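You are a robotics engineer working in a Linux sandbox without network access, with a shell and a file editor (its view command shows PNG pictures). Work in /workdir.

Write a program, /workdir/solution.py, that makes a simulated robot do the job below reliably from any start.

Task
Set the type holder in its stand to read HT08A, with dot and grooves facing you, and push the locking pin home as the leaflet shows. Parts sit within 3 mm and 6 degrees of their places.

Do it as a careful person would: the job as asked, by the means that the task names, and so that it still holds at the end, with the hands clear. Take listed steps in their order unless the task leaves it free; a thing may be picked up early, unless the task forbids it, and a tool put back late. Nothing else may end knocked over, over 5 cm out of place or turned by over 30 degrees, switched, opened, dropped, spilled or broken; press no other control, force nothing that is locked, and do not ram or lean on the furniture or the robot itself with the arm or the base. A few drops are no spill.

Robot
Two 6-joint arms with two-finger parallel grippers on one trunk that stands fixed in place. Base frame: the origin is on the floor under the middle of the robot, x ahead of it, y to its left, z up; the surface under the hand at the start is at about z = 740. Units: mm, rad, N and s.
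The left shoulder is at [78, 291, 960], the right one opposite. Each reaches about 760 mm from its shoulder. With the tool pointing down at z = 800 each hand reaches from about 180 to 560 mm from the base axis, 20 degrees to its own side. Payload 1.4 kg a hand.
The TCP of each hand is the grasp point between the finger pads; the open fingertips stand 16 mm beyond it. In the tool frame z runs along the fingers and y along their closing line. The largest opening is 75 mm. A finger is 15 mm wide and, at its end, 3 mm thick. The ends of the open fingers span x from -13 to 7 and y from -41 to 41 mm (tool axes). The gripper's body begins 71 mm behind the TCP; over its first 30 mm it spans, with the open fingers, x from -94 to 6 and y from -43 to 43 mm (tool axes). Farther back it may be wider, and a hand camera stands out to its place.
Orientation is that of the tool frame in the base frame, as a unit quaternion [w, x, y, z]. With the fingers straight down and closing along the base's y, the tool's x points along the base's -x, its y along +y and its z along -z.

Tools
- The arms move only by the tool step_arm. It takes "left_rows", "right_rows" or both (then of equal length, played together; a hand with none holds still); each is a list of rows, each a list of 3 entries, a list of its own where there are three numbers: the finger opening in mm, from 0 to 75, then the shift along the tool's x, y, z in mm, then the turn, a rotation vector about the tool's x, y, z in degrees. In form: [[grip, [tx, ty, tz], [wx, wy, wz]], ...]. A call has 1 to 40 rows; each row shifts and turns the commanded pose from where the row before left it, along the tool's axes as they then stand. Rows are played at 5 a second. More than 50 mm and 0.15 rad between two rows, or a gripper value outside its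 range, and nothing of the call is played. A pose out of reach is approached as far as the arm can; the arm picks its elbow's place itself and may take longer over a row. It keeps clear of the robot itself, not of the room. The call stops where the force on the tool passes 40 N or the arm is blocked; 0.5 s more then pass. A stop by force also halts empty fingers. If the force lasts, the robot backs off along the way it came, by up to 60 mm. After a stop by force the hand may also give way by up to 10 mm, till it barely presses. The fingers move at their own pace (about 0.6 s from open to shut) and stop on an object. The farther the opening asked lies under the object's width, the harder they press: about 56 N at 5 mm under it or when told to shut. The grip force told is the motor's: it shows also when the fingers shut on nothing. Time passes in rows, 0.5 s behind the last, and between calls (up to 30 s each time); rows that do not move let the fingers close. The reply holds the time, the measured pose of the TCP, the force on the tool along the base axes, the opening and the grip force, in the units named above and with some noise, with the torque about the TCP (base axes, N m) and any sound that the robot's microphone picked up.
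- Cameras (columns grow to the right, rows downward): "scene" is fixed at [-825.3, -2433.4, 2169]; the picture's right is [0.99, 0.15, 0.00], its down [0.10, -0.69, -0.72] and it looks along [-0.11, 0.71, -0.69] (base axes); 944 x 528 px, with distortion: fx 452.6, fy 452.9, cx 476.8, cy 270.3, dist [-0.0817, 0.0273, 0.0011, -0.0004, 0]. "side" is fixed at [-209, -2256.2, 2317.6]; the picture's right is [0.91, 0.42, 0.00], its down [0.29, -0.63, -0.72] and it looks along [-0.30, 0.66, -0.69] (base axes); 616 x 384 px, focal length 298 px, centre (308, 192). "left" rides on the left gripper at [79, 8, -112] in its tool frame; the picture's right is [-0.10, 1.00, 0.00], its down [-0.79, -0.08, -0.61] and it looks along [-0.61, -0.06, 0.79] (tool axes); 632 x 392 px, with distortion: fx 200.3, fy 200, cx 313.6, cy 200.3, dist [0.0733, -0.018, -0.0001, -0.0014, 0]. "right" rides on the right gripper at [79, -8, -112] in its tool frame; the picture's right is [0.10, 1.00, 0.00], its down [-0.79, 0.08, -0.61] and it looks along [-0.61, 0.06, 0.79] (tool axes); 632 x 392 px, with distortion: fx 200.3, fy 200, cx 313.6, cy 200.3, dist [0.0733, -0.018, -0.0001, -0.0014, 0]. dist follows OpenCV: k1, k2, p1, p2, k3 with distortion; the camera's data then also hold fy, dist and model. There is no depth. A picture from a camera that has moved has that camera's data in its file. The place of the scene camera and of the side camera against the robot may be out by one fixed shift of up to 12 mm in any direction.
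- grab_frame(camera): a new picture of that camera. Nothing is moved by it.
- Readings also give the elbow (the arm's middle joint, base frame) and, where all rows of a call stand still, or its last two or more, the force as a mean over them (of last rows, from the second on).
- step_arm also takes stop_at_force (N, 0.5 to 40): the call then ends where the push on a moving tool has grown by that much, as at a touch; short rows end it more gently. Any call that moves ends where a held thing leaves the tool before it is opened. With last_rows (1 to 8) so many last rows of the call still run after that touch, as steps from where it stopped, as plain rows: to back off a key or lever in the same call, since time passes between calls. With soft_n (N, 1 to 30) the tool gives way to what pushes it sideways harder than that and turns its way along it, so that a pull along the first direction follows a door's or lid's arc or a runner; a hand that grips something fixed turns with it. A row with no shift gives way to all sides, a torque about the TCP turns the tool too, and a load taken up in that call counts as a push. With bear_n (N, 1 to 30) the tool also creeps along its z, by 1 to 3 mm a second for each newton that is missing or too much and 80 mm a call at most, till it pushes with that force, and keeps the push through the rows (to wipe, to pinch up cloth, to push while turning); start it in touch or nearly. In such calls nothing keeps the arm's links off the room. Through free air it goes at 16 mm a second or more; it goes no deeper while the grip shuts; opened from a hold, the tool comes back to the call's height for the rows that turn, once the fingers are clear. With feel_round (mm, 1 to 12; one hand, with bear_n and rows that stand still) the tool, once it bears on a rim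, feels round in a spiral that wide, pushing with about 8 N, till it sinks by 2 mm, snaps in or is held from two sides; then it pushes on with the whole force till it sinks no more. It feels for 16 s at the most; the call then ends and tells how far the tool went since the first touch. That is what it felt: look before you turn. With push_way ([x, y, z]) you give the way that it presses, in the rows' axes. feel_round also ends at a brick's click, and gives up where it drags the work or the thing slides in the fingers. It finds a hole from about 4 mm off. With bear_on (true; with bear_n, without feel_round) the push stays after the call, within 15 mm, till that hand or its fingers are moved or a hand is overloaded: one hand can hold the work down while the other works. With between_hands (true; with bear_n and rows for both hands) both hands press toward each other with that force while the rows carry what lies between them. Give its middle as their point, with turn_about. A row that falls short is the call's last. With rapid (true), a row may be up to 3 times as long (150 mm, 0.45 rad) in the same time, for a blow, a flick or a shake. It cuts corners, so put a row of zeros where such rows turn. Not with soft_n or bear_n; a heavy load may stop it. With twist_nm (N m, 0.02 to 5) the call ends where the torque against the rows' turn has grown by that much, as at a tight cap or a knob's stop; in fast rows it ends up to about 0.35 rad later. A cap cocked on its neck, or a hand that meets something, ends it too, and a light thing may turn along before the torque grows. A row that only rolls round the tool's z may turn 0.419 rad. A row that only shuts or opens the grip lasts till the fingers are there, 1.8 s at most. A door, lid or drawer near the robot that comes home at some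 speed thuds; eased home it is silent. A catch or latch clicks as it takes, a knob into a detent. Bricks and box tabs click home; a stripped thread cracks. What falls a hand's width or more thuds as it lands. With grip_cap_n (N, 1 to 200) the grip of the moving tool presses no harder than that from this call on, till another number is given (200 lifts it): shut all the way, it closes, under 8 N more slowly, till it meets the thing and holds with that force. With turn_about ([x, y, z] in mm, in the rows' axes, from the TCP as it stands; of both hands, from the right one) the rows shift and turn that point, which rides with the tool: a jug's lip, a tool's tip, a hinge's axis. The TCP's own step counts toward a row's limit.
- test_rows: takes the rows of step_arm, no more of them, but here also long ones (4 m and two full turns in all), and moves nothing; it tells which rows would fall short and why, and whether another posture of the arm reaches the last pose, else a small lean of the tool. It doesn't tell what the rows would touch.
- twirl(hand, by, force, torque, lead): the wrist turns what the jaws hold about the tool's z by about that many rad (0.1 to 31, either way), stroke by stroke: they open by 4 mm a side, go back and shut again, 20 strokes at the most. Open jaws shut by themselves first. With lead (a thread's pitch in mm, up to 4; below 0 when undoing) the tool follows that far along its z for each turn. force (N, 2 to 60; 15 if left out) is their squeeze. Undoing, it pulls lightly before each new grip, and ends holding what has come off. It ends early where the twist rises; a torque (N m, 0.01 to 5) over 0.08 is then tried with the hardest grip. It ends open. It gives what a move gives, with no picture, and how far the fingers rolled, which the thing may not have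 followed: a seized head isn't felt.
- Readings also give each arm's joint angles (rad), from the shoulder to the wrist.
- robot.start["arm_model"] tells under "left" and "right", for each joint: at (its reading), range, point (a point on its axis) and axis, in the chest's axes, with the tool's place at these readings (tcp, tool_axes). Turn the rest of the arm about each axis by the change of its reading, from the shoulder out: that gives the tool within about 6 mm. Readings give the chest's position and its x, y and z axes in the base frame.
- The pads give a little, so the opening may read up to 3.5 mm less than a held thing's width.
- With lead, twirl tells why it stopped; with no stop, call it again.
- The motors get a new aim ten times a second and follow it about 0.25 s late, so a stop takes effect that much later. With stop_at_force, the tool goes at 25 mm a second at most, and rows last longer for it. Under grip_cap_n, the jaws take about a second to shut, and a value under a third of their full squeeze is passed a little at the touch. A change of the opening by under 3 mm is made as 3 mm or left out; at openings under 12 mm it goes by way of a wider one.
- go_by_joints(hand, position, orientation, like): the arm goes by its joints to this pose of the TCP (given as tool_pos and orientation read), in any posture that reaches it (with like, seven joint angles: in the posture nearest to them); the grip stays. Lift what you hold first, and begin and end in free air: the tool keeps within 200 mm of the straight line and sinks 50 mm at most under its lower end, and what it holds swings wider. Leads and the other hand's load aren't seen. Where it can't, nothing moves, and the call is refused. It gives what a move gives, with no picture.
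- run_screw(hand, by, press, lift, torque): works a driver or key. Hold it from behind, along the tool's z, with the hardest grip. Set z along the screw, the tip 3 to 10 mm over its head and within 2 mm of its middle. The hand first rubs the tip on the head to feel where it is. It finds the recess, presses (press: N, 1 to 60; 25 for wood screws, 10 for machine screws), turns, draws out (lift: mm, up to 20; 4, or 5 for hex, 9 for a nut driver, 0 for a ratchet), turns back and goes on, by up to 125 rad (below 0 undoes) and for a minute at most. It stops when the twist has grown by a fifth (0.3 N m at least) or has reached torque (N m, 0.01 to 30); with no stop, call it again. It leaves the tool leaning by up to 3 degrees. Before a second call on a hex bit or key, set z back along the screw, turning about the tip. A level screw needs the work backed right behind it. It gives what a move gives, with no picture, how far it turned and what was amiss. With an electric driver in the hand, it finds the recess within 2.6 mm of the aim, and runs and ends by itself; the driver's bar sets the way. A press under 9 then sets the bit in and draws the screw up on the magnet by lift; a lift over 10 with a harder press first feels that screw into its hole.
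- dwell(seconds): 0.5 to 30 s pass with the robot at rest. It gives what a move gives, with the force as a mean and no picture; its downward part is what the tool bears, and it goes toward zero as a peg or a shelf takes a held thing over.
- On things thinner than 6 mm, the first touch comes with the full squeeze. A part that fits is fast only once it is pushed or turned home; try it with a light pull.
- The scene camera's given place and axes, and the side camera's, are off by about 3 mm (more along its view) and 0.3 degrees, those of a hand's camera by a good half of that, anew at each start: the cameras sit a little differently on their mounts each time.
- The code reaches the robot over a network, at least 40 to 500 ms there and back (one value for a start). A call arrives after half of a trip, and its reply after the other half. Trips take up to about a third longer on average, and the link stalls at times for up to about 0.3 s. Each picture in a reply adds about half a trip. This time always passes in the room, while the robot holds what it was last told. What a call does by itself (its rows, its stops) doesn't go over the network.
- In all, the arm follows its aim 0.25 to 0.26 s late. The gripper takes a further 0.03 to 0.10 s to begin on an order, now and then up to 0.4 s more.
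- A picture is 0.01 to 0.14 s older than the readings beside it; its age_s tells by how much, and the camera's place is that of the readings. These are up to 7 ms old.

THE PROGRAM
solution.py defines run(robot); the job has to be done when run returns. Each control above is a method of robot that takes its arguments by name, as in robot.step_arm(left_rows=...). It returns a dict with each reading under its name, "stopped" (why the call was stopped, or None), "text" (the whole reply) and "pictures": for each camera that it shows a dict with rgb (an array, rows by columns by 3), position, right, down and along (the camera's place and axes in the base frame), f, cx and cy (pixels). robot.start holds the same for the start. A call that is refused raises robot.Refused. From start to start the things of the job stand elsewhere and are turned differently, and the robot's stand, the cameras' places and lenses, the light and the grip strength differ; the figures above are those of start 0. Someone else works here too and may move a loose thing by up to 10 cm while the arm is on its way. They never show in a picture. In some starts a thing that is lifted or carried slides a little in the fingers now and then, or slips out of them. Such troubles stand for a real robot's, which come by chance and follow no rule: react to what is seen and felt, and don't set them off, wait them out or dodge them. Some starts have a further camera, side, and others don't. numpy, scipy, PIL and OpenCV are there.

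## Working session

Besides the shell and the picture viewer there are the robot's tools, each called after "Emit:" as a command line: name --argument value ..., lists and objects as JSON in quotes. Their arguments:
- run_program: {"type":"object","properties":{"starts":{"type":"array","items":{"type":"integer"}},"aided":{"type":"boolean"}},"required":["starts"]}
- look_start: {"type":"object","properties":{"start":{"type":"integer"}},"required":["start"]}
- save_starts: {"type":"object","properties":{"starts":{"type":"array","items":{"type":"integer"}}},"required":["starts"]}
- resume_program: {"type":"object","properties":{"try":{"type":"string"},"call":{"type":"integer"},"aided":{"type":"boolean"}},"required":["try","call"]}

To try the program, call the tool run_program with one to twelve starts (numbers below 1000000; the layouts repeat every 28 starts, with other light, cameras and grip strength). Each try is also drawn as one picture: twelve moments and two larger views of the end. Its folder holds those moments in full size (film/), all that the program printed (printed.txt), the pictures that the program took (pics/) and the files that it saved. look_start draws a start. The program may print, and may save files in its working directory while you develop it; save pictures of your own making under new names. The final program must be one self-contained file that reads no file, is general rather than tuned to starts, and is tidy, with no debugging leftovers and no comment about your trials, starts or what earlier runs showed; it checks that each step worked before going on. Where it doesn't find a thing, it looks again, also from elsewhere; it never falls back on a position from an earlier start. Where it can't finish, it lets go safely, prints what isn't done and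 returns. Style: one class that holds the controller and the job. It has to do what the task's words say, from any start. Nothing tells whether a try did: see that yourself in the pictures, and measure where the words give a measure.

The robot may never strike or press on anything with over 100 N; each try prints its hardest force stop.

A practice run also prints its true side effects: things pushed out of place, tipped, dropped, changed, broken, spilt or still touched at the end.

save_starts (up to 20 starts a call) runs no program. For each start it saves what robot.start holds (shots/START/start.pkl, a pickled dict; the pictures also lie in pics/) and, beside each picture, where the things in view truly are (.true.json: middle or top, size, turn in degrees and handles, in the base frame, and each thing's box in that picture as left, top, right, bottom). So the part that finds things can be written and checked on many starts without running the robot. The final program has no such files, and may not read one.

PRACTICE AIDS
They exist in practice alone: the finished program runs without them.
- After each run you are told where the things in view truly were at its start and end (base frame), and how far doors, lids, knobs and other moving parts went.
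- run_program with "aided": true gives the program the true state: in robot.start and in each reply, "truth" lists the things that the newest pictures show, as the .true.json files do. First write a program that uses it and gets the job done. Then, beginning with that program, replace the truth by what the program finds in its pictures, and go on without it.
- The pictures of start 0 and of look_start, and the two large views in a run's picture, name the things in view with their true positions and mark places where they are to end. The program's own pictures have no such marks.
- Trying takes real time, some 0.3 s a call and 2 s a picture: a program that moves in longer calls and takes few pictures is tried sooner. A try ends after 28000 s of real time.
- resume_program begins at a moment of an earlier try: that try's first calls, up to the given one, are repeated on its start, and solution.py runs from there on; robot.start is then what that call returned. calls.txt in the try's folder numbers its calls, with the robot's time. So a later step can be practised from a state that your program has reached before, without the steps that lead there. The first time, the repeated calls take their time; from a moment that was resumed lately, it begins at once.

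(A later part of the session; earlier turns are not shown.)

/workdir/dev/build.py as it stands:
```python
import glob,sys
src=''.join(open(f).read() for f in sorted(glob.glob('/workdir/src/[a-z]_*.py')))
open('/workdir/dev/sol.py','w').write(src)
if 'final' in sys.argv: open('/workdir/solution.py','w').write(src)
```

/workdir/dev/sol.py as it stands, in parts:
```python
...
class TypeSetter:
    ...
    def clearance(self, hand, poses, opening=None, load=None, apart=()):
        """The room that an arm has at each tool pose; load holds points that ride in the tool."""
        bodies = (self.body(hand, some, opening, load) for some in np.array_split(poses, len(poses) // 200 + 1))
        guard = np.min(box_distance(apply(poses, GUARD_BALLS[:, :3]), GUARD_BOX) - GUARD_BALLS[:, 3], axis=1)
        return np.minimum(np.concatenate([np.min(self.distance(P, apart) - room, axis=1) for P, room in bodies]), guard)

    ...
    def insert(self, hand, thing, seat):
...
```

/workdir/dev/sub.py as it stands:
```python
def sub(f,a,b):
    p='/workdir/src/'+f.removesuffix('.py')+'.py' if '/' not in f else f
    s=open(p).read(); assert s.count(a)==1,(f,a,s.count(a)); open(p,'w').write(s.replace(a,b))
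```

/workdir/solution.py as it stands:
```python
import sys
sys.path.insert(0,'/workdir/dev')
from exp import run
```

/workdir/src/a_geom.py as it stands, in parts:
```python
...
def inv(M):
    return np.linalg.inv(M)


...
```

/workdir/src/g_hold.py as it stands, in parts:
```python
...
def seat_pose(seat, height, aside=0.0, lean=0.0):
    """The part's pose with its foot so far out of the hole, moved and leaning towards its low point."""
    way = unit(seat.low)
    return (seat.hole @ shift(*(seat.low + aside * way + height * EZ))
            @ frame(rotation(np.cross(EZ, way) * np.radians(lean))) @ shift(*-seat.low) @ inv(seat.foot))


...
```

```bash
cd /workdir; cat runs/060_start6/printed.txt | tail -20; ./L 6 | tail -20; cat dev/exp.py; cat dev/todo.py
```

```text
  File "/workdir/dev/exp.py", line 19, in advance
    s.ck(name); return super().advance(name)
  File "/workdir/dev/sol.py", line 2304, in advance
    if not self.carry(thing, seats, only) and not self.make_room(thing, thing.shape.boxes, thing.pose, 90):
  File "/workdir/dev/sol.py", line 2226, in carry
    self.perform(thing, step, only == "seat")
  File "/workdir/dev/sol.py", line 2239, in perform
    self.insert(step.hand, thing, step.seat)
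  File "/workdir/dev/sol.py", line 2150, in insert
    entered = self.find_bore(hand, seat, grip) if thing.shape is PIN else self.lead_in(hand, thing, seat, grip)
  File "/workdir/dev/exp.py", line 64, in lead_in
    try: ok=super().lead_in(hand,T,seat,grip); return ok
  File "/workdir/dev/sol.py", line 2102, in lead_in
    room = self.clearance(hand, [seat_pose(seat, -depth) @ inv(thing.grip) for depth in depths])
  File "/workdir/dev/sol.py", line 1518, in clearance
    guard = np.min(box_distance(apply(poses, GUARD_BALLS[:, :3]), GUARD_BOX) - GUARD_BALLS[:, 3], axis=1)
  File "/workdir/dev/sol.py", line 97, in apply
    return np.asarray(P, float) @ np.swapaxes(M[..., :3, :3], -1, -2) + (
TypeError: list indices must be integers or slices, not tuple
[96 t234] end 201
from dbg import *
import traceback,warnings; warnings.filterwarnings("ignore","Gimbal")
class Counted:
    def __init__(s,r,n=0): s.r=r; s.start=r.start; s.n=n; s.Refused=r.Refused; s.T={}
    def __getattr__(s,n):
        def f(**kw):
            s.n+=1; o=getattr(s.r,n)(**kw); s.last=o
            if n=='grab_frame' and o.get('truth'): s.T={NAMES.get(t['name'],t['name']):t for t in o['truth']}
            if n=='test_rows' and ('short' in o['text'] and 'no row' not in o['text'].lower()): print('   test_rows',o['text'][:200].replace(chr(10),' | '))
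            if o.get('stopped'): print('   !! stopped',o['stopped'],'call',s.n)
            return o
        return f
def f1(v): return '['+' '.join(f'{x:.1f}' for x in v)+']'
KEEP=False
class X(TypeSetter):
    before=None
    def say(s,*a): print(f'[{s.robot.n} t{s.reply["clock"]:.0f}]',*a,file=LOG,flush=True)
    def advance(s,name):
        s.ck(name); return super().advance(name)
    def ck(s,name):
        r=s.robot; s.robot=None; s.n0=r.n; rep=s.reply; s.reply={k:v for k,v in rep.items() if k not in('pictures','truth')}
        dump(s,f'/workdir/dev/ck/run/{os.getcwd().split("start")[-1]}_{rep["clock"]:.1f}.pkl'); s.robot=r
        s.say('== CK',name)
    def take_stock(s):
        if s.room: return
        super().take_stock(); s.say('stock',' '.join(f'{n}:{t.agreement:.2f}'+('' if t.sure else '?') for n,t in s.parts.items()),'unread',len(s.unread()),'stand',ps(s.stand.pose))
    def lay_down(s,h): s.say('!! lay_down'); super().lay_down(h)
    def best_plan(s,T,seats,only=None):
        p=super().best_plan(T,seats,only)
        if p: s.say('plan',T.name,p.hand,f'c{p.cost:.1f} o{p.opening:.0f}'+(f' SKEW{p.skew}' if p.skew else ''),gdesc(p.grasp),f'low {f1(p.seat.low)}' if p.seat else 'rest '+ps(p.rest))
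        else: s.say('plan NONE',T.name,ps(T.pose))
        return p
    def shot(s,tag,views,things,centre=None,keep=False):
        if KEEP or keep: dump(Record(views=[Record(**{k:x for k,x in v.__dict__.items() if k in('pose','lens','rgb','clear','hand')}) for v in views],things=things,others=s.others(*things),truth=s.robot.T.get(things[0].name),before=X.before,hue={h:a.hue for h,a in s.arms.items()},tools={h:s.tool(h) for h in HANDS},stand=s.stand.pose),f'{s.robot.n:03d}_{tag}.pkl')
        grid([draw(v,things,size=400,centre=centre or things[0],pad=22,others=s.others(*things),dots=tag!='insp',gain=1.6 if tag=='insp' else 1) for v in views],3,f'{s.robot.n:03d}_{tag}.png')
    def check_place(s,hand,T,reach):
        X.before=b=T.pose
        try: return super().check_place(hand,T,reach)
        finally: s.shot('place',[X.seen],[T]); s.say('  place',f'm{X.seen.matches}',f1(twist_between(X.seen.reckoned@inv(s.arms[hand].mount),X.seen.pose@inv(s.arms[hand].mount))*[1,1,1,57,57,57]),f'a{T.agreement:.2f} n{T.samples:.0f}',f1(twist_between(b,T.pose)*[1,1,1,57,57,57]))
    all=[]; log=None
    def look(s,hand): s.__class__.seen=super().look(hand); X.all=X.all[-3:]+[s.seen]; X.log is not None and X.log.append(s.seen); return s.seen
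    def two_views(s,*a):
        V=super().two_views(*a); X.V=V
        if len(V)<2: s.say('  ONE VIEW'); s.keep('oneview',a)
        return V
    def keep(s,tag,extra=None):
        r=s.robot; s.robot=None; s.reply={k:v for k,v in s.reply.items() if k not in('pictures','truth')}
        dump((s,extra),f'{r.n:03d}_{tag}.pkl'); s.robot=r
    def measure_grip(s,hand,points,axis,anchored,*a):
        T=s.arms[hand].held; b=T.grip; X.before=T.pose; g=super().measure_grip(hand,points,axis,anchored,*a)
        s.say('  grip',f'w{s.opening(hand)} a{T.agreement:.2f}','anch',*[f'{getattr(v,"agreement",0):.2f}/{v.matches}' for v in X.V],'slip',f1(twist_between(b,T.grip)*[1,1,1,57,57,57]),'corr',f1(twist_between(T.grip,g)*[1,1,1,57,57,57]))
        T.pose=s.tool(hand)@g; s.shot('grip',X.V,[T]+(s.fixed if anchored else [])); return g
    seat=None
    def play(s,hand,aims):
        try: super().play(hand,aims)
        except Trouble: s.say('PLAY',ps(aims[-1]),s.reply['stopped'],[l for l in s.reply['text'].split(chr(10)) if 'reach' in l],s.arm_gap(hand,[s.tool(hand)])); raise
    def follow(s,hand,poses,force=np.zeros(3),*a,**k):
        super().follow(hand,poses,force,*a,**k); T=s.arms[hand].held
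        if X.seat and T and np.any(force):
            g=sys._getframe(2).f_locals.get('grip',T.grip); P=inv(X.seat.hole)@s.tool(hand)@g@X.seat.foot
            X.stages.append(f1(apply(P,X.seat.low)-X.seat.low)+f'{np.array(s.reply[hand+"_ft_force"])@X.seat.hole[:3,2]:.0f}')
    def lead_in(s,hand,T,seat,grip):
        X.stages=[]; X.seat=seat; ok=None
        try: ok=super().lead_in(hand,T,seat,grip); return ok
        finally: s.say('  lead',ok,' '.join(X.stages).replace('  ',' ').replace('[ ','[')); X.seat=None
    def find_bore(s,hand,seat,grip):
        n=s.robot.n; ok=super().find_bore(hand,seat,grip); s.say('  bore',ok,'calls',s.robot.n-n,f1((inv(seat.hole)@s.tool(hand)@grip@seat.foot)[:3,3])); return ok
    def drive(s,hand,seat,grip):
        n=s.robot.n; super().drive(hand,seat,grip); s.say('  drive calls',s.robot.n-n,f1((inv(seat.hole)@s.tool(hand)@grip@seat.foot)[:3,3]))
    def check_seat(s,T,seat,views):
        X.all=list(views)
        try: super().check_seat(T,seat,views)
        finally:
            t=s.robot.T.get(T.name); s.say('  seat',f'a{T.agreement:.2f}',[round(float(v.agreement),2) for v in X.all],f1(twist_between(seat_pose(seat,-seat.depth),T.pose)*[1,1,1,57,57,57]),t and (t['centre'],t['yaw'],t['tilt']) or '')
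            s.shot('seat',X.all,[T]+[o for o in s.fixed if o is not T])
    def find(s,name):
        super().find(name); s.say('  find',name,name in s.parts and ps(s.parts[name].pose),'unread',len(s.unread()))
    def inspect(s,T):
        X.log=[]; r=super().inspect(T); V=X.log; X.log=None
        if V:
            s.shot('insp',V,[T],keep=True); s.say('  elev',[int(np.degrees(np.arcsin(unit(v.pose[:3,3]-T.pose[:3,3])[2]))) for v in V],[int(norm(v.pose[:3,3]-T.pose[:3,3])) for v in V])
        s.say('  inspect',T.name,r,f'a{T.agreement:.2f} e{getattr(T,"evidence",0):.0f}',ps(T.pose)); return r
    def attempt(s,action,*a):
        def logged(*a):
            try: return action(*a)
            except Trouble as e: s.say('!!',e); raise
            except Exception: s.say('!!!! EXC'); traceback.print_exc(file=LOG); raise
        if action==s.recover:
            try: logged()
            except Exception: pass
        else: super().attempt(logged,*a)
def run(robot):
    global T0,LOG; T0=time.time(); LOG=open('log.txt','w'); out=sys.stdout; sys.stdout=open('prints.txt','w') if 'work' in open('/workdir/dev/todo.py').read() else LOG
    if robot.start.get('clock',0)>0:
        F=glob.glob(f'/workdir/dev/ck/run/{os.getcwd().split("start")[-1]}_*.pkl'); c=robot.start['clock']; gap=lambda f:abs(float(f.split('_')[-1][:-4])-c)
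        best=min(map(gap,F)); f=max([f for f in F if gap(f)<best+1.5],key=os.path.getmtime); print('resume',c,f)
        j=undump(f); j.__dict__.setdefault('misses',[]); j.robot=Counted(robot,j.n0); j.note(robot.start); [a.masks.clear() for a in j.arms.values()]
    else: j=X(Counted(robot))
    try: exec(open('/workdir/dev/todo.py').read(),{**globals(),'j':j})
    except Exception: traceback.print_exc(file=LOG)
    j.say('end',round(time.time()-T0)); sys.stdout=out
j.work()
```

```bash
cd /workdir; python3 - <<'E'
import sys; sys.path.insert(0,'dev')
from sub import sub
sub('q_job','room = self.clearance(hand, [seat_pose(seat, -depth) @ inv(thing.grip) for depth in depths])','room = self.clearance(hand, np.array([seat_pose(seat, -depth) for depth in depths]) @ inv(thing.grip))')
E
python3 dev/build.py; grep -n "clearance(\|freedom(" src/*.py | cut -c1-170; cat src/a_geom.py src/g_hold.py
```

```text
src/m_ctrl.py:136:    def clearance(self, hand, poses, opening=None, load=None, apart=()):
src/m_ctrl.py:156:    def freedom(self, hand, poses):
src/m_ctrl.py:157:        return np.minimum(self.clearance(hand, poses, load=self.load(hand)), self.arm_gap(hand, poses))
src/m_ctrl.py:176:        least = np.minimum(self.freedom(hand, ends) - 1.5, 15)
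src/m_ctrl.py:185:                tried[key] = np.all(self.freedom(hand, poses) >= need)
src/n_find.py:16:            for i in some[(self.clearance(hand, poses[some]) > 18) & (self.arm_gap(hand, poses[some]) > 33)]:
src/p_plan.py:25:            room = self.clearance(hand, way, opening, apart=[thing])
src/p_plan.py:42:        room = [self.clearance(hand, stage @ grasps[some], thing.shape.width + 4, apart=[thing]) for stage in stages]
src/q_job.py:113:        tool = tools[some[np.argmin(costs[some] + crowding(self.clearance(hand, tools[some], load=load)))]]
src/q_job.py:146:        room = self.clearance(hand, np.array([seat_pose(seat, -depth) for depth in depths]) @ inv(thing.grip))
"""Sets the type holder in its stand to read HT08A and locks it with the pin."""
from contextlib import contextmanager
from functools import lru_cache
from itertools import combinations

import cv2
import numpy as np
from scipy import ndimage, sparse
from scipy.linalg import hadamard
from scipy.spatial import ConvexHull, cKDTree
from scipy.spatial.transform import Rotation

TABLE = 740.0
SHOULDER_Z = 960.0
HANDS = ("left", "right")
EX, EY, EZ = np.eye(3)


class Record:
    """Named values that belong together."""

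    def __init__(self, **values):
        vars(self).update(values)


# ---------------------------------------------------------------- frames

def unit(v):
    v = np.asarray(v, float)
    return v / (np.linalg.norm(v, axis=-1, keepdims=True) + 1e-12)


def norm(v):
    return np.linalg.norm(v, axis=-1)


def shift(x=0.0, y=0.0, z=0.0):
    x, y, z = np.broadcast_arrays(x, y, z)
    M = np.zeros(x.shape + (4, 4)) + np.eye(4)
    M[..., 0, 3], M[..., 1, 3], M[..., 2, 3] = x, y, z
    return M


def spin(axis, angle):
    """Turn(s) by angle (rad) about coordinate axis 0, 1 or 2."""
    angle = np.asarray(angle, float)
    i, j = (axis + 1) % 3, (axis + 2) % 3
    M = np.zeros(angle.shape + (4, 4)) + np.eye(4)
    M[..., i, i] = M[..., j, j] = np.cos(angle)
    M[..., j, i] = np.sin(angle)
    M[..., i, j] = -np.sin(angle)
    return M


def rx(degrees):
    return spin(0, np.radians(degrees))


def ry(degrees):
    return spin(1, np.radians(degrees))


def rz(degrees):
    return spin(2, np.radians(degrees))


def frame(R, p=(0, 0, 0)):
    M = np.eye(4)
    M[:3, :3], M[:3, 3] = R, p
    return M


def axes_frame(axes, p):
    u, _, v = np.linalg.svd(np.array(axes, float).T)
    return frame(u @ v, p)


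def rotation(vector):
    return cv2.Rodrigues(np.array(vector, float).reshape(3, 1))[0]


def rotation_vector(R):
    return Rotation.from_matrix(R[..., :3, :3]).as_rotvec()


def angle_between(A, B):
    """Degrees of turn between frames."""
    trace = np.sum(A[..., :3, :3] * B[..., :3, :3], axis=(-1, -2))
    return np.degrees(np.arccos(np.clip((trace - 1) / 2, -1, 1)))


def inv(M):
    return np.linalg.inv(M)


def apply(M, P):
    return np.asarray(P, float) @ np.swapaxes(M[..., :3, :3], -1, -2) + (
        M[:3, 3] if M.ndim == 2 else M[..., None, :3, 3])


def twisted(M, x):
    """M shifted by x[:3] and turned about its own origin by x[3:], both in base axes."""
    return frame(rotation(x[3:6]) @ M[:3, :3], M[:3, 3] + x[:3])


def twist_between(A, B):
    return np.r_[B[:3, 3] - A[:3, 3], rotation_vector(B[:3, :3] @ A[:3, :3].T)]


def between(A, B, count):
    """So many frames evenly on the way from A to B, the last being B."""
    return [twisted(A, twist_between(A, B) * i / count) for i in range(1, count + 1)]


def leaning(x, y, z, yaw=0, forward=0, sideways=0):
    """Tool pose(s) with the fingers down, leaning forward and sideways, then turned."""
    return shift(x, y, z) @ rz(yaw) @ ry(-np.asarray(forward)) @ rx(sideways) @ ry(180)


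def lattice(*ranges):
    return np.stack(np.meshgrid(*ranges, indexing="ij"), axis=-1).reshape(-1, len(ranges))


def skew(w):
    return np.cross(np.eye(3), w[..., None, :])


# ---------------------------------------------------------------- the arms

JOINT_AXES = (2, 1, 1, 1, 0, 2)


def arm_geometry(model):
    """Link offsets and joint ranges of an arm; every joint is zero with the arm straight up."""
    used = [0, 1, 3, 4, 5, 6]
    point = np.array(model["point"])[used] + SHOULDER_Z * EZ
    axis = unit(np.array(model["axis"])[used])
    tool = axes_frame(model["tool_axes"], np.array(model["tcp"]) + SHOULDER_Z * EZ)
    wrist = point[4] + axis[4] * ((point[5] - point[4]) @ axis[4])
    lengths = norm(np.diff(np.vstack([point[1:4], wrist]), axis=0))
    links = [np.r_[point[0, :2], point[1, 2]], norm((point[1] - point[0])[:2]) * EX,
             *(lengths[:, None] * EZ), 0 * EZ, -apply(inv(tool), wrist)]
    arm = Record(links=np.array(links), limits=np.tile([-9.0, 9.0], (6, 1)))
    q = solve_joints(arm, tool)[0]
    sign = np.sign(np.sum(joint_axes(link_frames(arm, q)) * axis, axis=1))
    play = np.array(model["range"])[used] - np.array(model["at"])[used, None]
    arm.limits = np.sort(q[:, None] + sign[:, None] * play, axis=1)
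    return arm


def link_frames(arm, q):
    """The frames of the six joints and of the tool."""
    M, frames = np.eye(4), []
    for i, axis in enumerate(JOINT_AXES):
        M = M @ shift(*arm.links[i]) @ spin(axis, q[..., i])
        frames.append(M)
    return np.stack(frames + [M @ shift(*arm.links[6])], axis=-3)


def tool_pose(arm, q):
    return link_frames(arm, q)[..., 6, :, :]


def joint_axes(frames):
    return np.stack([frames[..., i, :3, a] for i, a in enumerate(JOINT_AXES)], axis=-2)


def jacobian(frames, point):
    axes = joint_axes(frames)
    return np.vstack([np.cross(axes, point - frames[:6, :3, 3]).T, axes.T])


def solve_joints(arm, M):
    """Joint angles for tool pose(s) M and their margin (rad) to the limits, < 0 out of reach."""
    wrist = M[..., :3, 3] - M[..., :3, :3] @ arm.links[6] - arm.links[0]
    turn = np.arctan2(wrist[..., 1], wrist[..., 0])
    R = spin(2, -turn) @ M
    pitch = np.arctan2(R[..., 0, 2], R[..., 2, 2]) % (2 * np.pi)
    upper, fore, hand = arm.links[2:5, 2]
    out = norm(wrist[..., :2]) - arm.links[1, 0] - hand * np.sin(pitch)
    up = wrist[..., 2] - hand * np.cos(pitch)
    cosine = (out ** 2 + up ** 2 - upper ** 2 - fore ** 2) / (2 * upper * fore)
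    elbow = np.arccos(np.clip(cosine, -1, 1))
    shoulder = np.arctan2(out, up) - np.arctan2(fore * np.sin(elbow), upper + fore * np.cos(elbow))
    q = np.stack([turn, shoulder, elbow, pitch - shoulder - elbow,
                  -np.arcsin(np.clip(R[..., 1, 2], -1, 1)),
                  np.arctan2(R[..., 1, 0], R[..., 1, 1])], axis=-1)
    margin = np.minimum(q - arm.limits[:, 0], arm.limits[:, 1] - q).min(axis=-1)
    return q, np.minimum(margin, np.minimum(elbow - 0.25, 4 * (0.97 - cosine)))


def gravity_load(frames):
    """Rough torque (N m) of the arm's weight on each joint."""
    p = frames[:, :3, 3]
    masses = [(1.5, (p[1] + p[2]) / 2, 2), (1.0, (p[2] + p[3]) / 2, 3), (0.4, p[3], 4),
              (0.4, p[4], 5), (0.9, apply(frames[6], [-30, 0, -95]), 6)]
    axes = joint_axes(frames)
    return sum(9.81e-3 * kg * np.sum(np.cross(at - p[:6], -EZ) * axes, axis=1) * (np.arange(6) < n)
               for kg, at, n in masses)


def read_pose(reply, hand):
    w, x, y, z = reply[hand + "_orientation"]
    return frame(Rotation.from_quat([x, y, z, w]).as_matrix(), reply[hand + "_tool_pos"])


# ---------------------------------------------------------------- ways to hold and seat the parts

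PAD = 10.0  # from the TCP to the middle of a fingertip's pad
REGRASP = 5.0  # the cost of setting a part down to grip it anew
HAND_CORNERS = np.insert(hand_points(30)[0][ConvexHull(hand_points(30)[0]).vertices], 3, 1, axis=1)
PAD_POINTS = np.array([(x, 0, z) for z in range(14, -14, -2) for x in range(6, -34, -2)
                       if x > np.interp(-z, -FINGER[:, 0], FINGER[:, 1])], float)


def grasps_on(box, turns, across, along, weight, centre):
    """Tool poses that pinch a box along the y axis of each turn, and what each costs for a weak hold."""
    x, z, pitch = lattice(across, along, np.arange(-180, 180, 10)).T
    tools = (shift(*box.mean(axis=0)) @ turns[:, None] @ shift(x, 0, z) @ ry(pitch) @ shift(z=-PAD)).reshape(-1, 4, 4)
    touching = box_distance(apply(tools, PAD_POINTS), box[None]) < 0
    tools, touching = tools[touching.sum(axis=1) > 16], touching[touching.sum(axis=1) > 16]
    share = touching / touching.sum(axis=1, keepdims=True)
    middle = share @ PAD_POINTS
    patch = np.sum(share * norm(PAD_POINTS - middle[:, None]), axis=1)
    lever = norm((apply(inv(tools), [centre])[:, 0] - middle)[:, ::2])
    return tools, (10 + 0.15 * weight * lever) / patch + 0.1 * np.abs(middle[:, 0] + 2)


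def equip(shape, width, weight, centre, sink, holds, rests):
    """Adds to a shape its grasps and its poses of rest on a table, with their costs.

    sink is how far the fingers go beyond a grasp to be sure of its depth."""
    shape.width, shape.weight, shape.centre, shape.sink = width, weight, np.array(centre, float), sink
    shape.reach = norm(shape.skin - centre).max()
    shape.grasps, shape.costs = map(np.concatenate, zip(*[grasps_on(*hold, weight, centre) for hold in holds]))
    shape.rests = [(shift(z=-apply(turn, shape.skin)[:, 2].min()) @ turn @ shift(*-shape.centre * [1, 1, 0]), cost)
                   for turn, cost in rests]


equip(TYPE, 14.0, 0.6, (0, 0, 0), 1.0,
      [(TYPE.boxes[0], rz((0, 90, 180, 270)), (-3, 0, 3), (-10, 0, 6, 11, 15, 18))],
      [(rx(0), 0), (rx(90), 2), (rx(-90), 2), (ry(90), 2), (ry(-90), 2)])
equip(HOLDER, 27.0, 4.6, (0, 0, -21), 1.0,
      [(HOLDER.boxes[0], rz((0, 180)), (-30, -15, 0, 15, 30), (-5, 0, 4)),
       (HOLDER.boxes[0], rx((-90, 90)), (-36, -28, -20, 20, 28, 36), (-6, 0, 6))],
      [(rx(0), 0.5), (ry(90), 1), (ry(-90), 1)])
equip(PIN, 14.0, 0.4, (-12, 0, 0), 3.5,
      [(PIN.boxes[1], (rx((-20, 0, 20))[:, None] @ rz((0, 180))).reshape(-1, 4, 4), (-3, 0, 3), (0, 2, 4))],
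      [(ry(-2.9), 0)])
PIN.costs += norm(PIN.grasps[:, 0, :3] + [np.cos(0.45), 0, np.sin(0.45)])


def holder_seats(stand):
    """Ways to seat a part: the hole's mouth (z outward), the part's foot, and how the foot is led in."""
    return [Record(hole=stand @ shift(z=SEAT), foot=shift(z=-HOLDER_HEIGHT), depth=39.0, least=39.0, cost=0.0,
                   low=SHANK_RADIUS * way, lean=13.0, rub=50.0, dip=1.0, keep=0.0, bias=4.0, hover=25.0, press=3.0, slide=4.0, push=8.0, hands=HANDS)
            for way in (EX, -EY)]


def type_seats(holder, slot):
    return [Record(hole=holder @ shift((slot - 2) * SLOT_PITCH), foot=shift(z=-TYPE_HALF[2]), depth=SLOT_DEPTH,
                   least=8.0, cost=cost, low=np.array([7.0, back, 0]), lean=14.0, rub=50.0, dip=1.0, keep=0.0, bias=4.2, hover=33.0,
                   press=2.5, slide=5.0, push=4.0, hands=HANDS) for back, cost in ((7, 0.0), (-7, 0.3))]


def pin_seats(holder):
    return [Record(hole=holder @ shift(*PIN_HOLE) @ ry(90) @ rz(roll), foot=shift(-PIN_SHAFT) @ ry(90),
                   depth=90.0, least=90.0, cost=0.0, low=0 * EX, lean=0.0, rub=50.0, dip=1.0, bias=0.0, hover=22.0,
                   press=2.0, slide=0.0, push=12.0, hands=HANDS[1:]) for roll in (0, -20, 20)]


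def seat_pose(seat, height, aside=0.0, lean=0.0):
    """The part's pose with its foot so far out of the hole, moved and leaning towards its low point."""
    way = unit(seat.low)
    return (seat.hole @ shift(*(seat.low + aside * way + height * EZ))
            @ frame(rotation(np.cross(EZ, way) * np.radians(lean))) @ shift(*-seat.low) @ inv(seat.foot))


def way_up(tools):
    """The steepest way up that the part between open fingers doesn't bar."""
    return unit(EZ - tools[..., :3, 1] * tools[..., 2:3, 1])


def moved(M, by):
    return shift(*np.moveaxis(by, -1, 0)) @ M


def askew(tools, degrees):
    """Tool poses turned about the vertical through their pads; closing fingers turn a loose part along."""
    pads = shift(*np.moveaxis(tools[..., :3, 3] + PAD * tools[..., :3, 2], -1, 0))
    return pads @ rz(degrees) @ inv(pads) @ tools


def crowding(room):
    """The cost of having only so much room."""
    return np.where(room > 1, 6 / (1 + np.maximum(room, 1)), np.inf)


def title(name):
    return f"type {name}" if len(name) == 1 else name
```

Emit:
run_program --starts '[6,7,8,14]'

```text
start 6: the program ran to its end; ended at 1295 s after 544 calls; force stops 0; side effects: none; picture: runs/061_start6/film.png
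truly, at the start (base frame, mm): type holder middle [499.0, 287.0, 773.0], turned -123.0 degrees; figure eight type middle [327.0, -25.0, 761.0], turned -159.0 degrees; letter a type middle [433.0, 144.0, 747.0], turned -177.0 degrees; letter h type middle [201.0, -5.0, 761.0], turned 40.0 degrees; figure zero type middle [380.0, -48.0, 761.0], turned 103.0 degrees; letter t type middle [520.0, -16.0, 761.0], turned 25.0 degrees; locking pin middle [369.0, 150.0, 745.0], turned 78.0 degrees; large collet middle [265.0, -395.0, 760.0], turned -90.0 degrees; letter v type middle [267.0, 169.0, 767.0], turned -90.0 degrees; small collet middle [265.0, -330.0, 760.0], turned -90.0 degrees; letter m type middle [313.0, 123.0, 767.0], turned -90.0 degrees; knurled nut middle [270.0, -475.0, 752.0], turned -90.0 degrees; chuck body middle [355.0, -268.0, 779.0], turned -90.0 degrees; medium collet middle [265.0, -265.0, 760.0], turned -90.0 degrees; letter x type middle [267.0, 77.0, 767.0], turned -90.0 degrees; type block middle [290.0, 100.0, 748.0], turned -90.0 degrees
truly, at the end (base frame, mm): type holder middle [420.0, 51.0, 784.0], turned -90.0 degrees; figure eight type middle [420.0, 34.0, 818.0], turned -90.0 degrees; letter a type middle [420.0, 17.0, 818.0], turned -90.0 degrees; letter h type middle [419.0, 85.0, 818.0], turned -90.0 degrees; figure zero type middle [420.0, 51.0, 818.0], turned -90.0 degrees; letter t type middle [420.0, 68.0, 818.0], turned -90.0 degrees; locking pin middle [413.0, 39.0, 805.0], turned -89.0 degrees; large collet middle [265.0, -395.0, 760.0], turned -90.0 degrees; small collet middle [265.0, -330.0, 760.0], turned -90.0 degrees; chuck body middle [355.0, -268.0, 779.0], turned -90.0 degrees; medium collet middle [265.0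, -265.0, 760.0], turned -90.0 degrees; knurled nut middle [270.0, -475.0, 752.0], turned -90.0 degrees; chuck body middle [425.0, -268.0, 779.0], turned -90.0 degrees; letter v type middle [267.0, 169.0, 767.0], turned -90.0 degrees; chuck block middle [425.0, -268.0, 755.0], turned -90.0 degrees; chuck body middle [495.0, -268.0, 779.0], turned -90.0 degrees

start 7: the program ran to its end; ended at 1998 s after 1103 calls; force stops 0; side effects: none; picture: runs/061_start7/film.png
truly, at the start (base frame, mm): type holder middle [494.0, 80.0, 758.0], turned 48.0 degrees; figure eight type middle [521.0, 254.0, 761.0], turned 82.0 degrees; letter a type middle [508.0, 294.0, 761.0], turned -108.0 degrees; letter h type middle [510.0, 181.0, 747.0], turned 88.0 degrees; figure zero type middle [346.0, 123.0, 761.0], turned 161.0 degrees; letter t type middle [366.0, 315.0, 761.0], turned 8.0 degrees; locking pin middle [372.0, 11.0, 745.0], turned -72.0 degrees; letter v type middle [416.0, 270.0, 767.0], turned -91.0 degrees; letter x type middle [415.0, 178.0, 767.0], turned -94.0 degrees; letter m type middle [462.0, 223.0, 767.0], turned -91.0 degrees; type block middle [438.0, 201.0, 748.0], turned -91.0 degrees; medium collet middle [415.0, -165.0, 760.0], turned -90.0 degrees; pin rest middle [450.0, 5.0, 752.0], turned -90.0 degrees; small collet middle [415.0, -230.0, 760.0], turned -90.0 degrees; chuck body middle [505.0, -168.0, 779.0], turned -90.0 degrees; large collet middle [415.0, -295.0, 760.0], turned -90.0 degrees
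truly, at the end (base frame, mm): type holder middle [570.0, 150.0, 784.0], turned -90.0 degrees; figure eight type middle [570.0, 133.0, 818.0], turned -90.0 degrees; letter a type middle [570.0, 116.0, 818.0], turned -88.0 degrees; letter h type middle [570.0, 184.0, 818.0], turned -90.0 degrees; figure zero type middle [570.0, 150.0, 818.0], turned -90.0 degrees; letter t type middle [570.0, 167.0, 818.0], turned -90.0 degrees; locking pin middle [462.0, 400.0, 745.0], turned -44.0 degrees; knurled nut middle [420.0, -375.0, 752.0], turned -90.0 degrees; large collet middle [415.0, -295.0, 760.0], turned -90.0 degrees; letter v type middle [416.0, 270.0, 767.0], turned -91.0 degrees; small collet middle [415.0, -230.0, 760.0], turned -90.0 degrees; letter x type middle [415.0, 178.0, 767.0], turned -94.0 degrees; letter m type middle [462.0, 224.0, 767.0], turned -91.0 degrees; type block middle [438.0, 201.0, 748.0], turned -91.0 degrees; medium collet middle [415.0, -165.0, 760.0], turned -90.0 degrees; chuck body middle [505.0, -168.0, 779.0], turned -90.0 degrees

start 8: the program ran to its end; ended at 1075 s after 571 calls; force stops 0; side effects: none; picture: runs/061_start8/film.png
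truly, at the start (base frame, mm): type holder middle [492.0, 332.0, 773.0], turned 169.0 degrees; figure eight type middle [583.0, 167.0, 747.0], turned -179.0 degrees; letter a type middle [485.0, -152.0, 761.0], turned -39.0 degrees; letter h type middle [466.0, -38.0, 761.0], turned -68.0 degrees; figure zero type middle [605.0, 185.0, 761.0], turned -119.0 degrees; letter t type middle [511.0, 162.0, 769.0], turned -125.0 degrees; locking pin middle [395.0, 71.0, 759.0], turned 80.0 degrees; large collet middle [365.0, -345.0, 760.0], turned -90.0 degrees; knurled nut middle [370.0, -425.0, 752.0], turned -90.0 degrees; letter v type middle [383.0, 226.0, 767.0], turned -99.0 degrees; small collet middle [365.0, -280.0, 760.0], turned -90.0 degrees; letter x type middle [368.0, 135.0, 767.0], turned -99.0 degrees; letter m type middle [421.0, 173.0, 767.0], turned -99.0 degrees; type block middle [395.0, 154.0, 748.0], turned -99.0 degrees; medium collet middle [365.0, -215.0, 760.0], turned -90.0 degrees; chuck body middle [455.0, -218.0, 779.0], turned -90.0 degrees
truly, at the end (base frame, mm): type holder middle [520.0, 101.0, 784.0], turned -90.0 degrees; figure eight type middle [520.0, 84.0, 818.0], turned -90.0 degrees; letter a type middle [520.0, 67.0, 818.0], turned -90.0 degrees; letter h type middle [520.0, 135.0, 818.0], turned -90.0 degrees; figure zero type middle [519.0, 101.0, 818.0], turned -90.0 degrees; letter t type middle [520.0, 117.0, 818.0], turned -90.0 degrees; locking pin middle [512.0, 90.0, 805.0], turned -90.0 degrees; large collet middle [365.0, -345.0, 760.0], turned -90.0 degrees; small collet middle [365.0, -280.0, 760.0], turned -90.0 degrees; knurled nut middle [370.0, -425.0, 752.0], turned -90.0 degrees; letter v type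 middle [383.0, 226.0, 767.0], turned -99.0 degrees; medium collet middle [365.0, -215.0, 760.0], turned -90.0 degrees; chuck body middle [455.0, -218.0, 779.0], turned -90.0 degrees; letter m type middle [421.0, 173.0, 767.0], turned -99.0 degrees; letter x type middle [368.0, 135.0, 767.0], turned -99.0 degrees; type block middle [395.0, 154.0, 748.0], turned -99.0 degrees

start 14: the program ran to its end; ended at 1044 s after 575 calls; force stops 0; side effects: none; picture: runs/061_start14/film.png
truly, at the start (base frame, mm): type holder middle [551.0, 281.0, 773.0], turned -112.0 degrees; figure eight type middle [572.0, 180.0, 761.0], turned -5.0 degrees; letter a type middle [399.0, 73.0, 758.0], turned 57.0 degrees; letter h type middle [460.0, 277.0, 761.0], turned 95.0 degrees; figure zero type middle [467.0, -35.0, 747.0], turned 81.0 degrees; letter t type middle [547.0, 66.0, 761.0], turned 34.0 degrees; locking pin middle [252.0, 151.0, 745.0], turned -47.0 degrees; letter x type middle [317.0, 77.0, 767.0], turned -90.0 degrees; letter v type middle [317.0, 169.0, 767.0], turned -90.0 degrees; pin rest middle [350.0, -95.0, 752.0], turned -90.0 degrees; type block middle [340.0, 100.0, 748.0], turned -90.0 degrees; letter m type middle [363.0, 123.0, 767.0], turned -90.0 degrees; holder block middle [500.0, 200.0, 759.0], turned -90.0 degrees; medium collet middle [315.0, -265.0, 760.0], turned -90.0 degrees; chuck body middle [405.0, -268.0, 779.0], turned -90.0 degrees; chuck body middle [475.0, -268.0, 779.0], turned -90.0 degrees
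truly, at the end (base frame, mm): type holder middle [470.0, 51.0, 784.0], turned -90.0 degrees; figure eight type middle [470.0, 33.0, 818.0], turned -90.0 degrees; letter a type middle [470.0, 17.0, 818.0], turned -90.0 degrees; letter h type middle [470.0, 85.0, 818.0], turned -91.0 degrees; figure zero type middle [470.0, 51.0, 818.0], turned -91.0 degrees; letter t type middle [470.0, 67.0, 818.0], turned -90.0 degrees; locking pin middle [462.0, 39.0, 805.0], turned -90.0 degrees; large collet middle [315.0, -395.0, 760.0], turned -90.0 degrees; small collet middle [315.0, -330.0, 760.0], turned -90.0 degrees; medium collet middle [315.0, -265.0, 760.0], turned -90.0 degrees; chuck body middle [405.0, -268.0, 779.0], turned -90.0 degrees; knurled nut middle [320.0, -475.0, 752.0], turned -90.0 degrees; letter v type middle [319.0, 168.0, 767.0], turned -89.0 degrees; chuck body middle [475.0, -268.0, 779.0], turned -90.0 degrees; chuck block middle [475.0, -268.0, 755.0], turned -90.0 degrees; letter m type middle [365.0, 123.0, 767.0], turned -89.0 degrees
```

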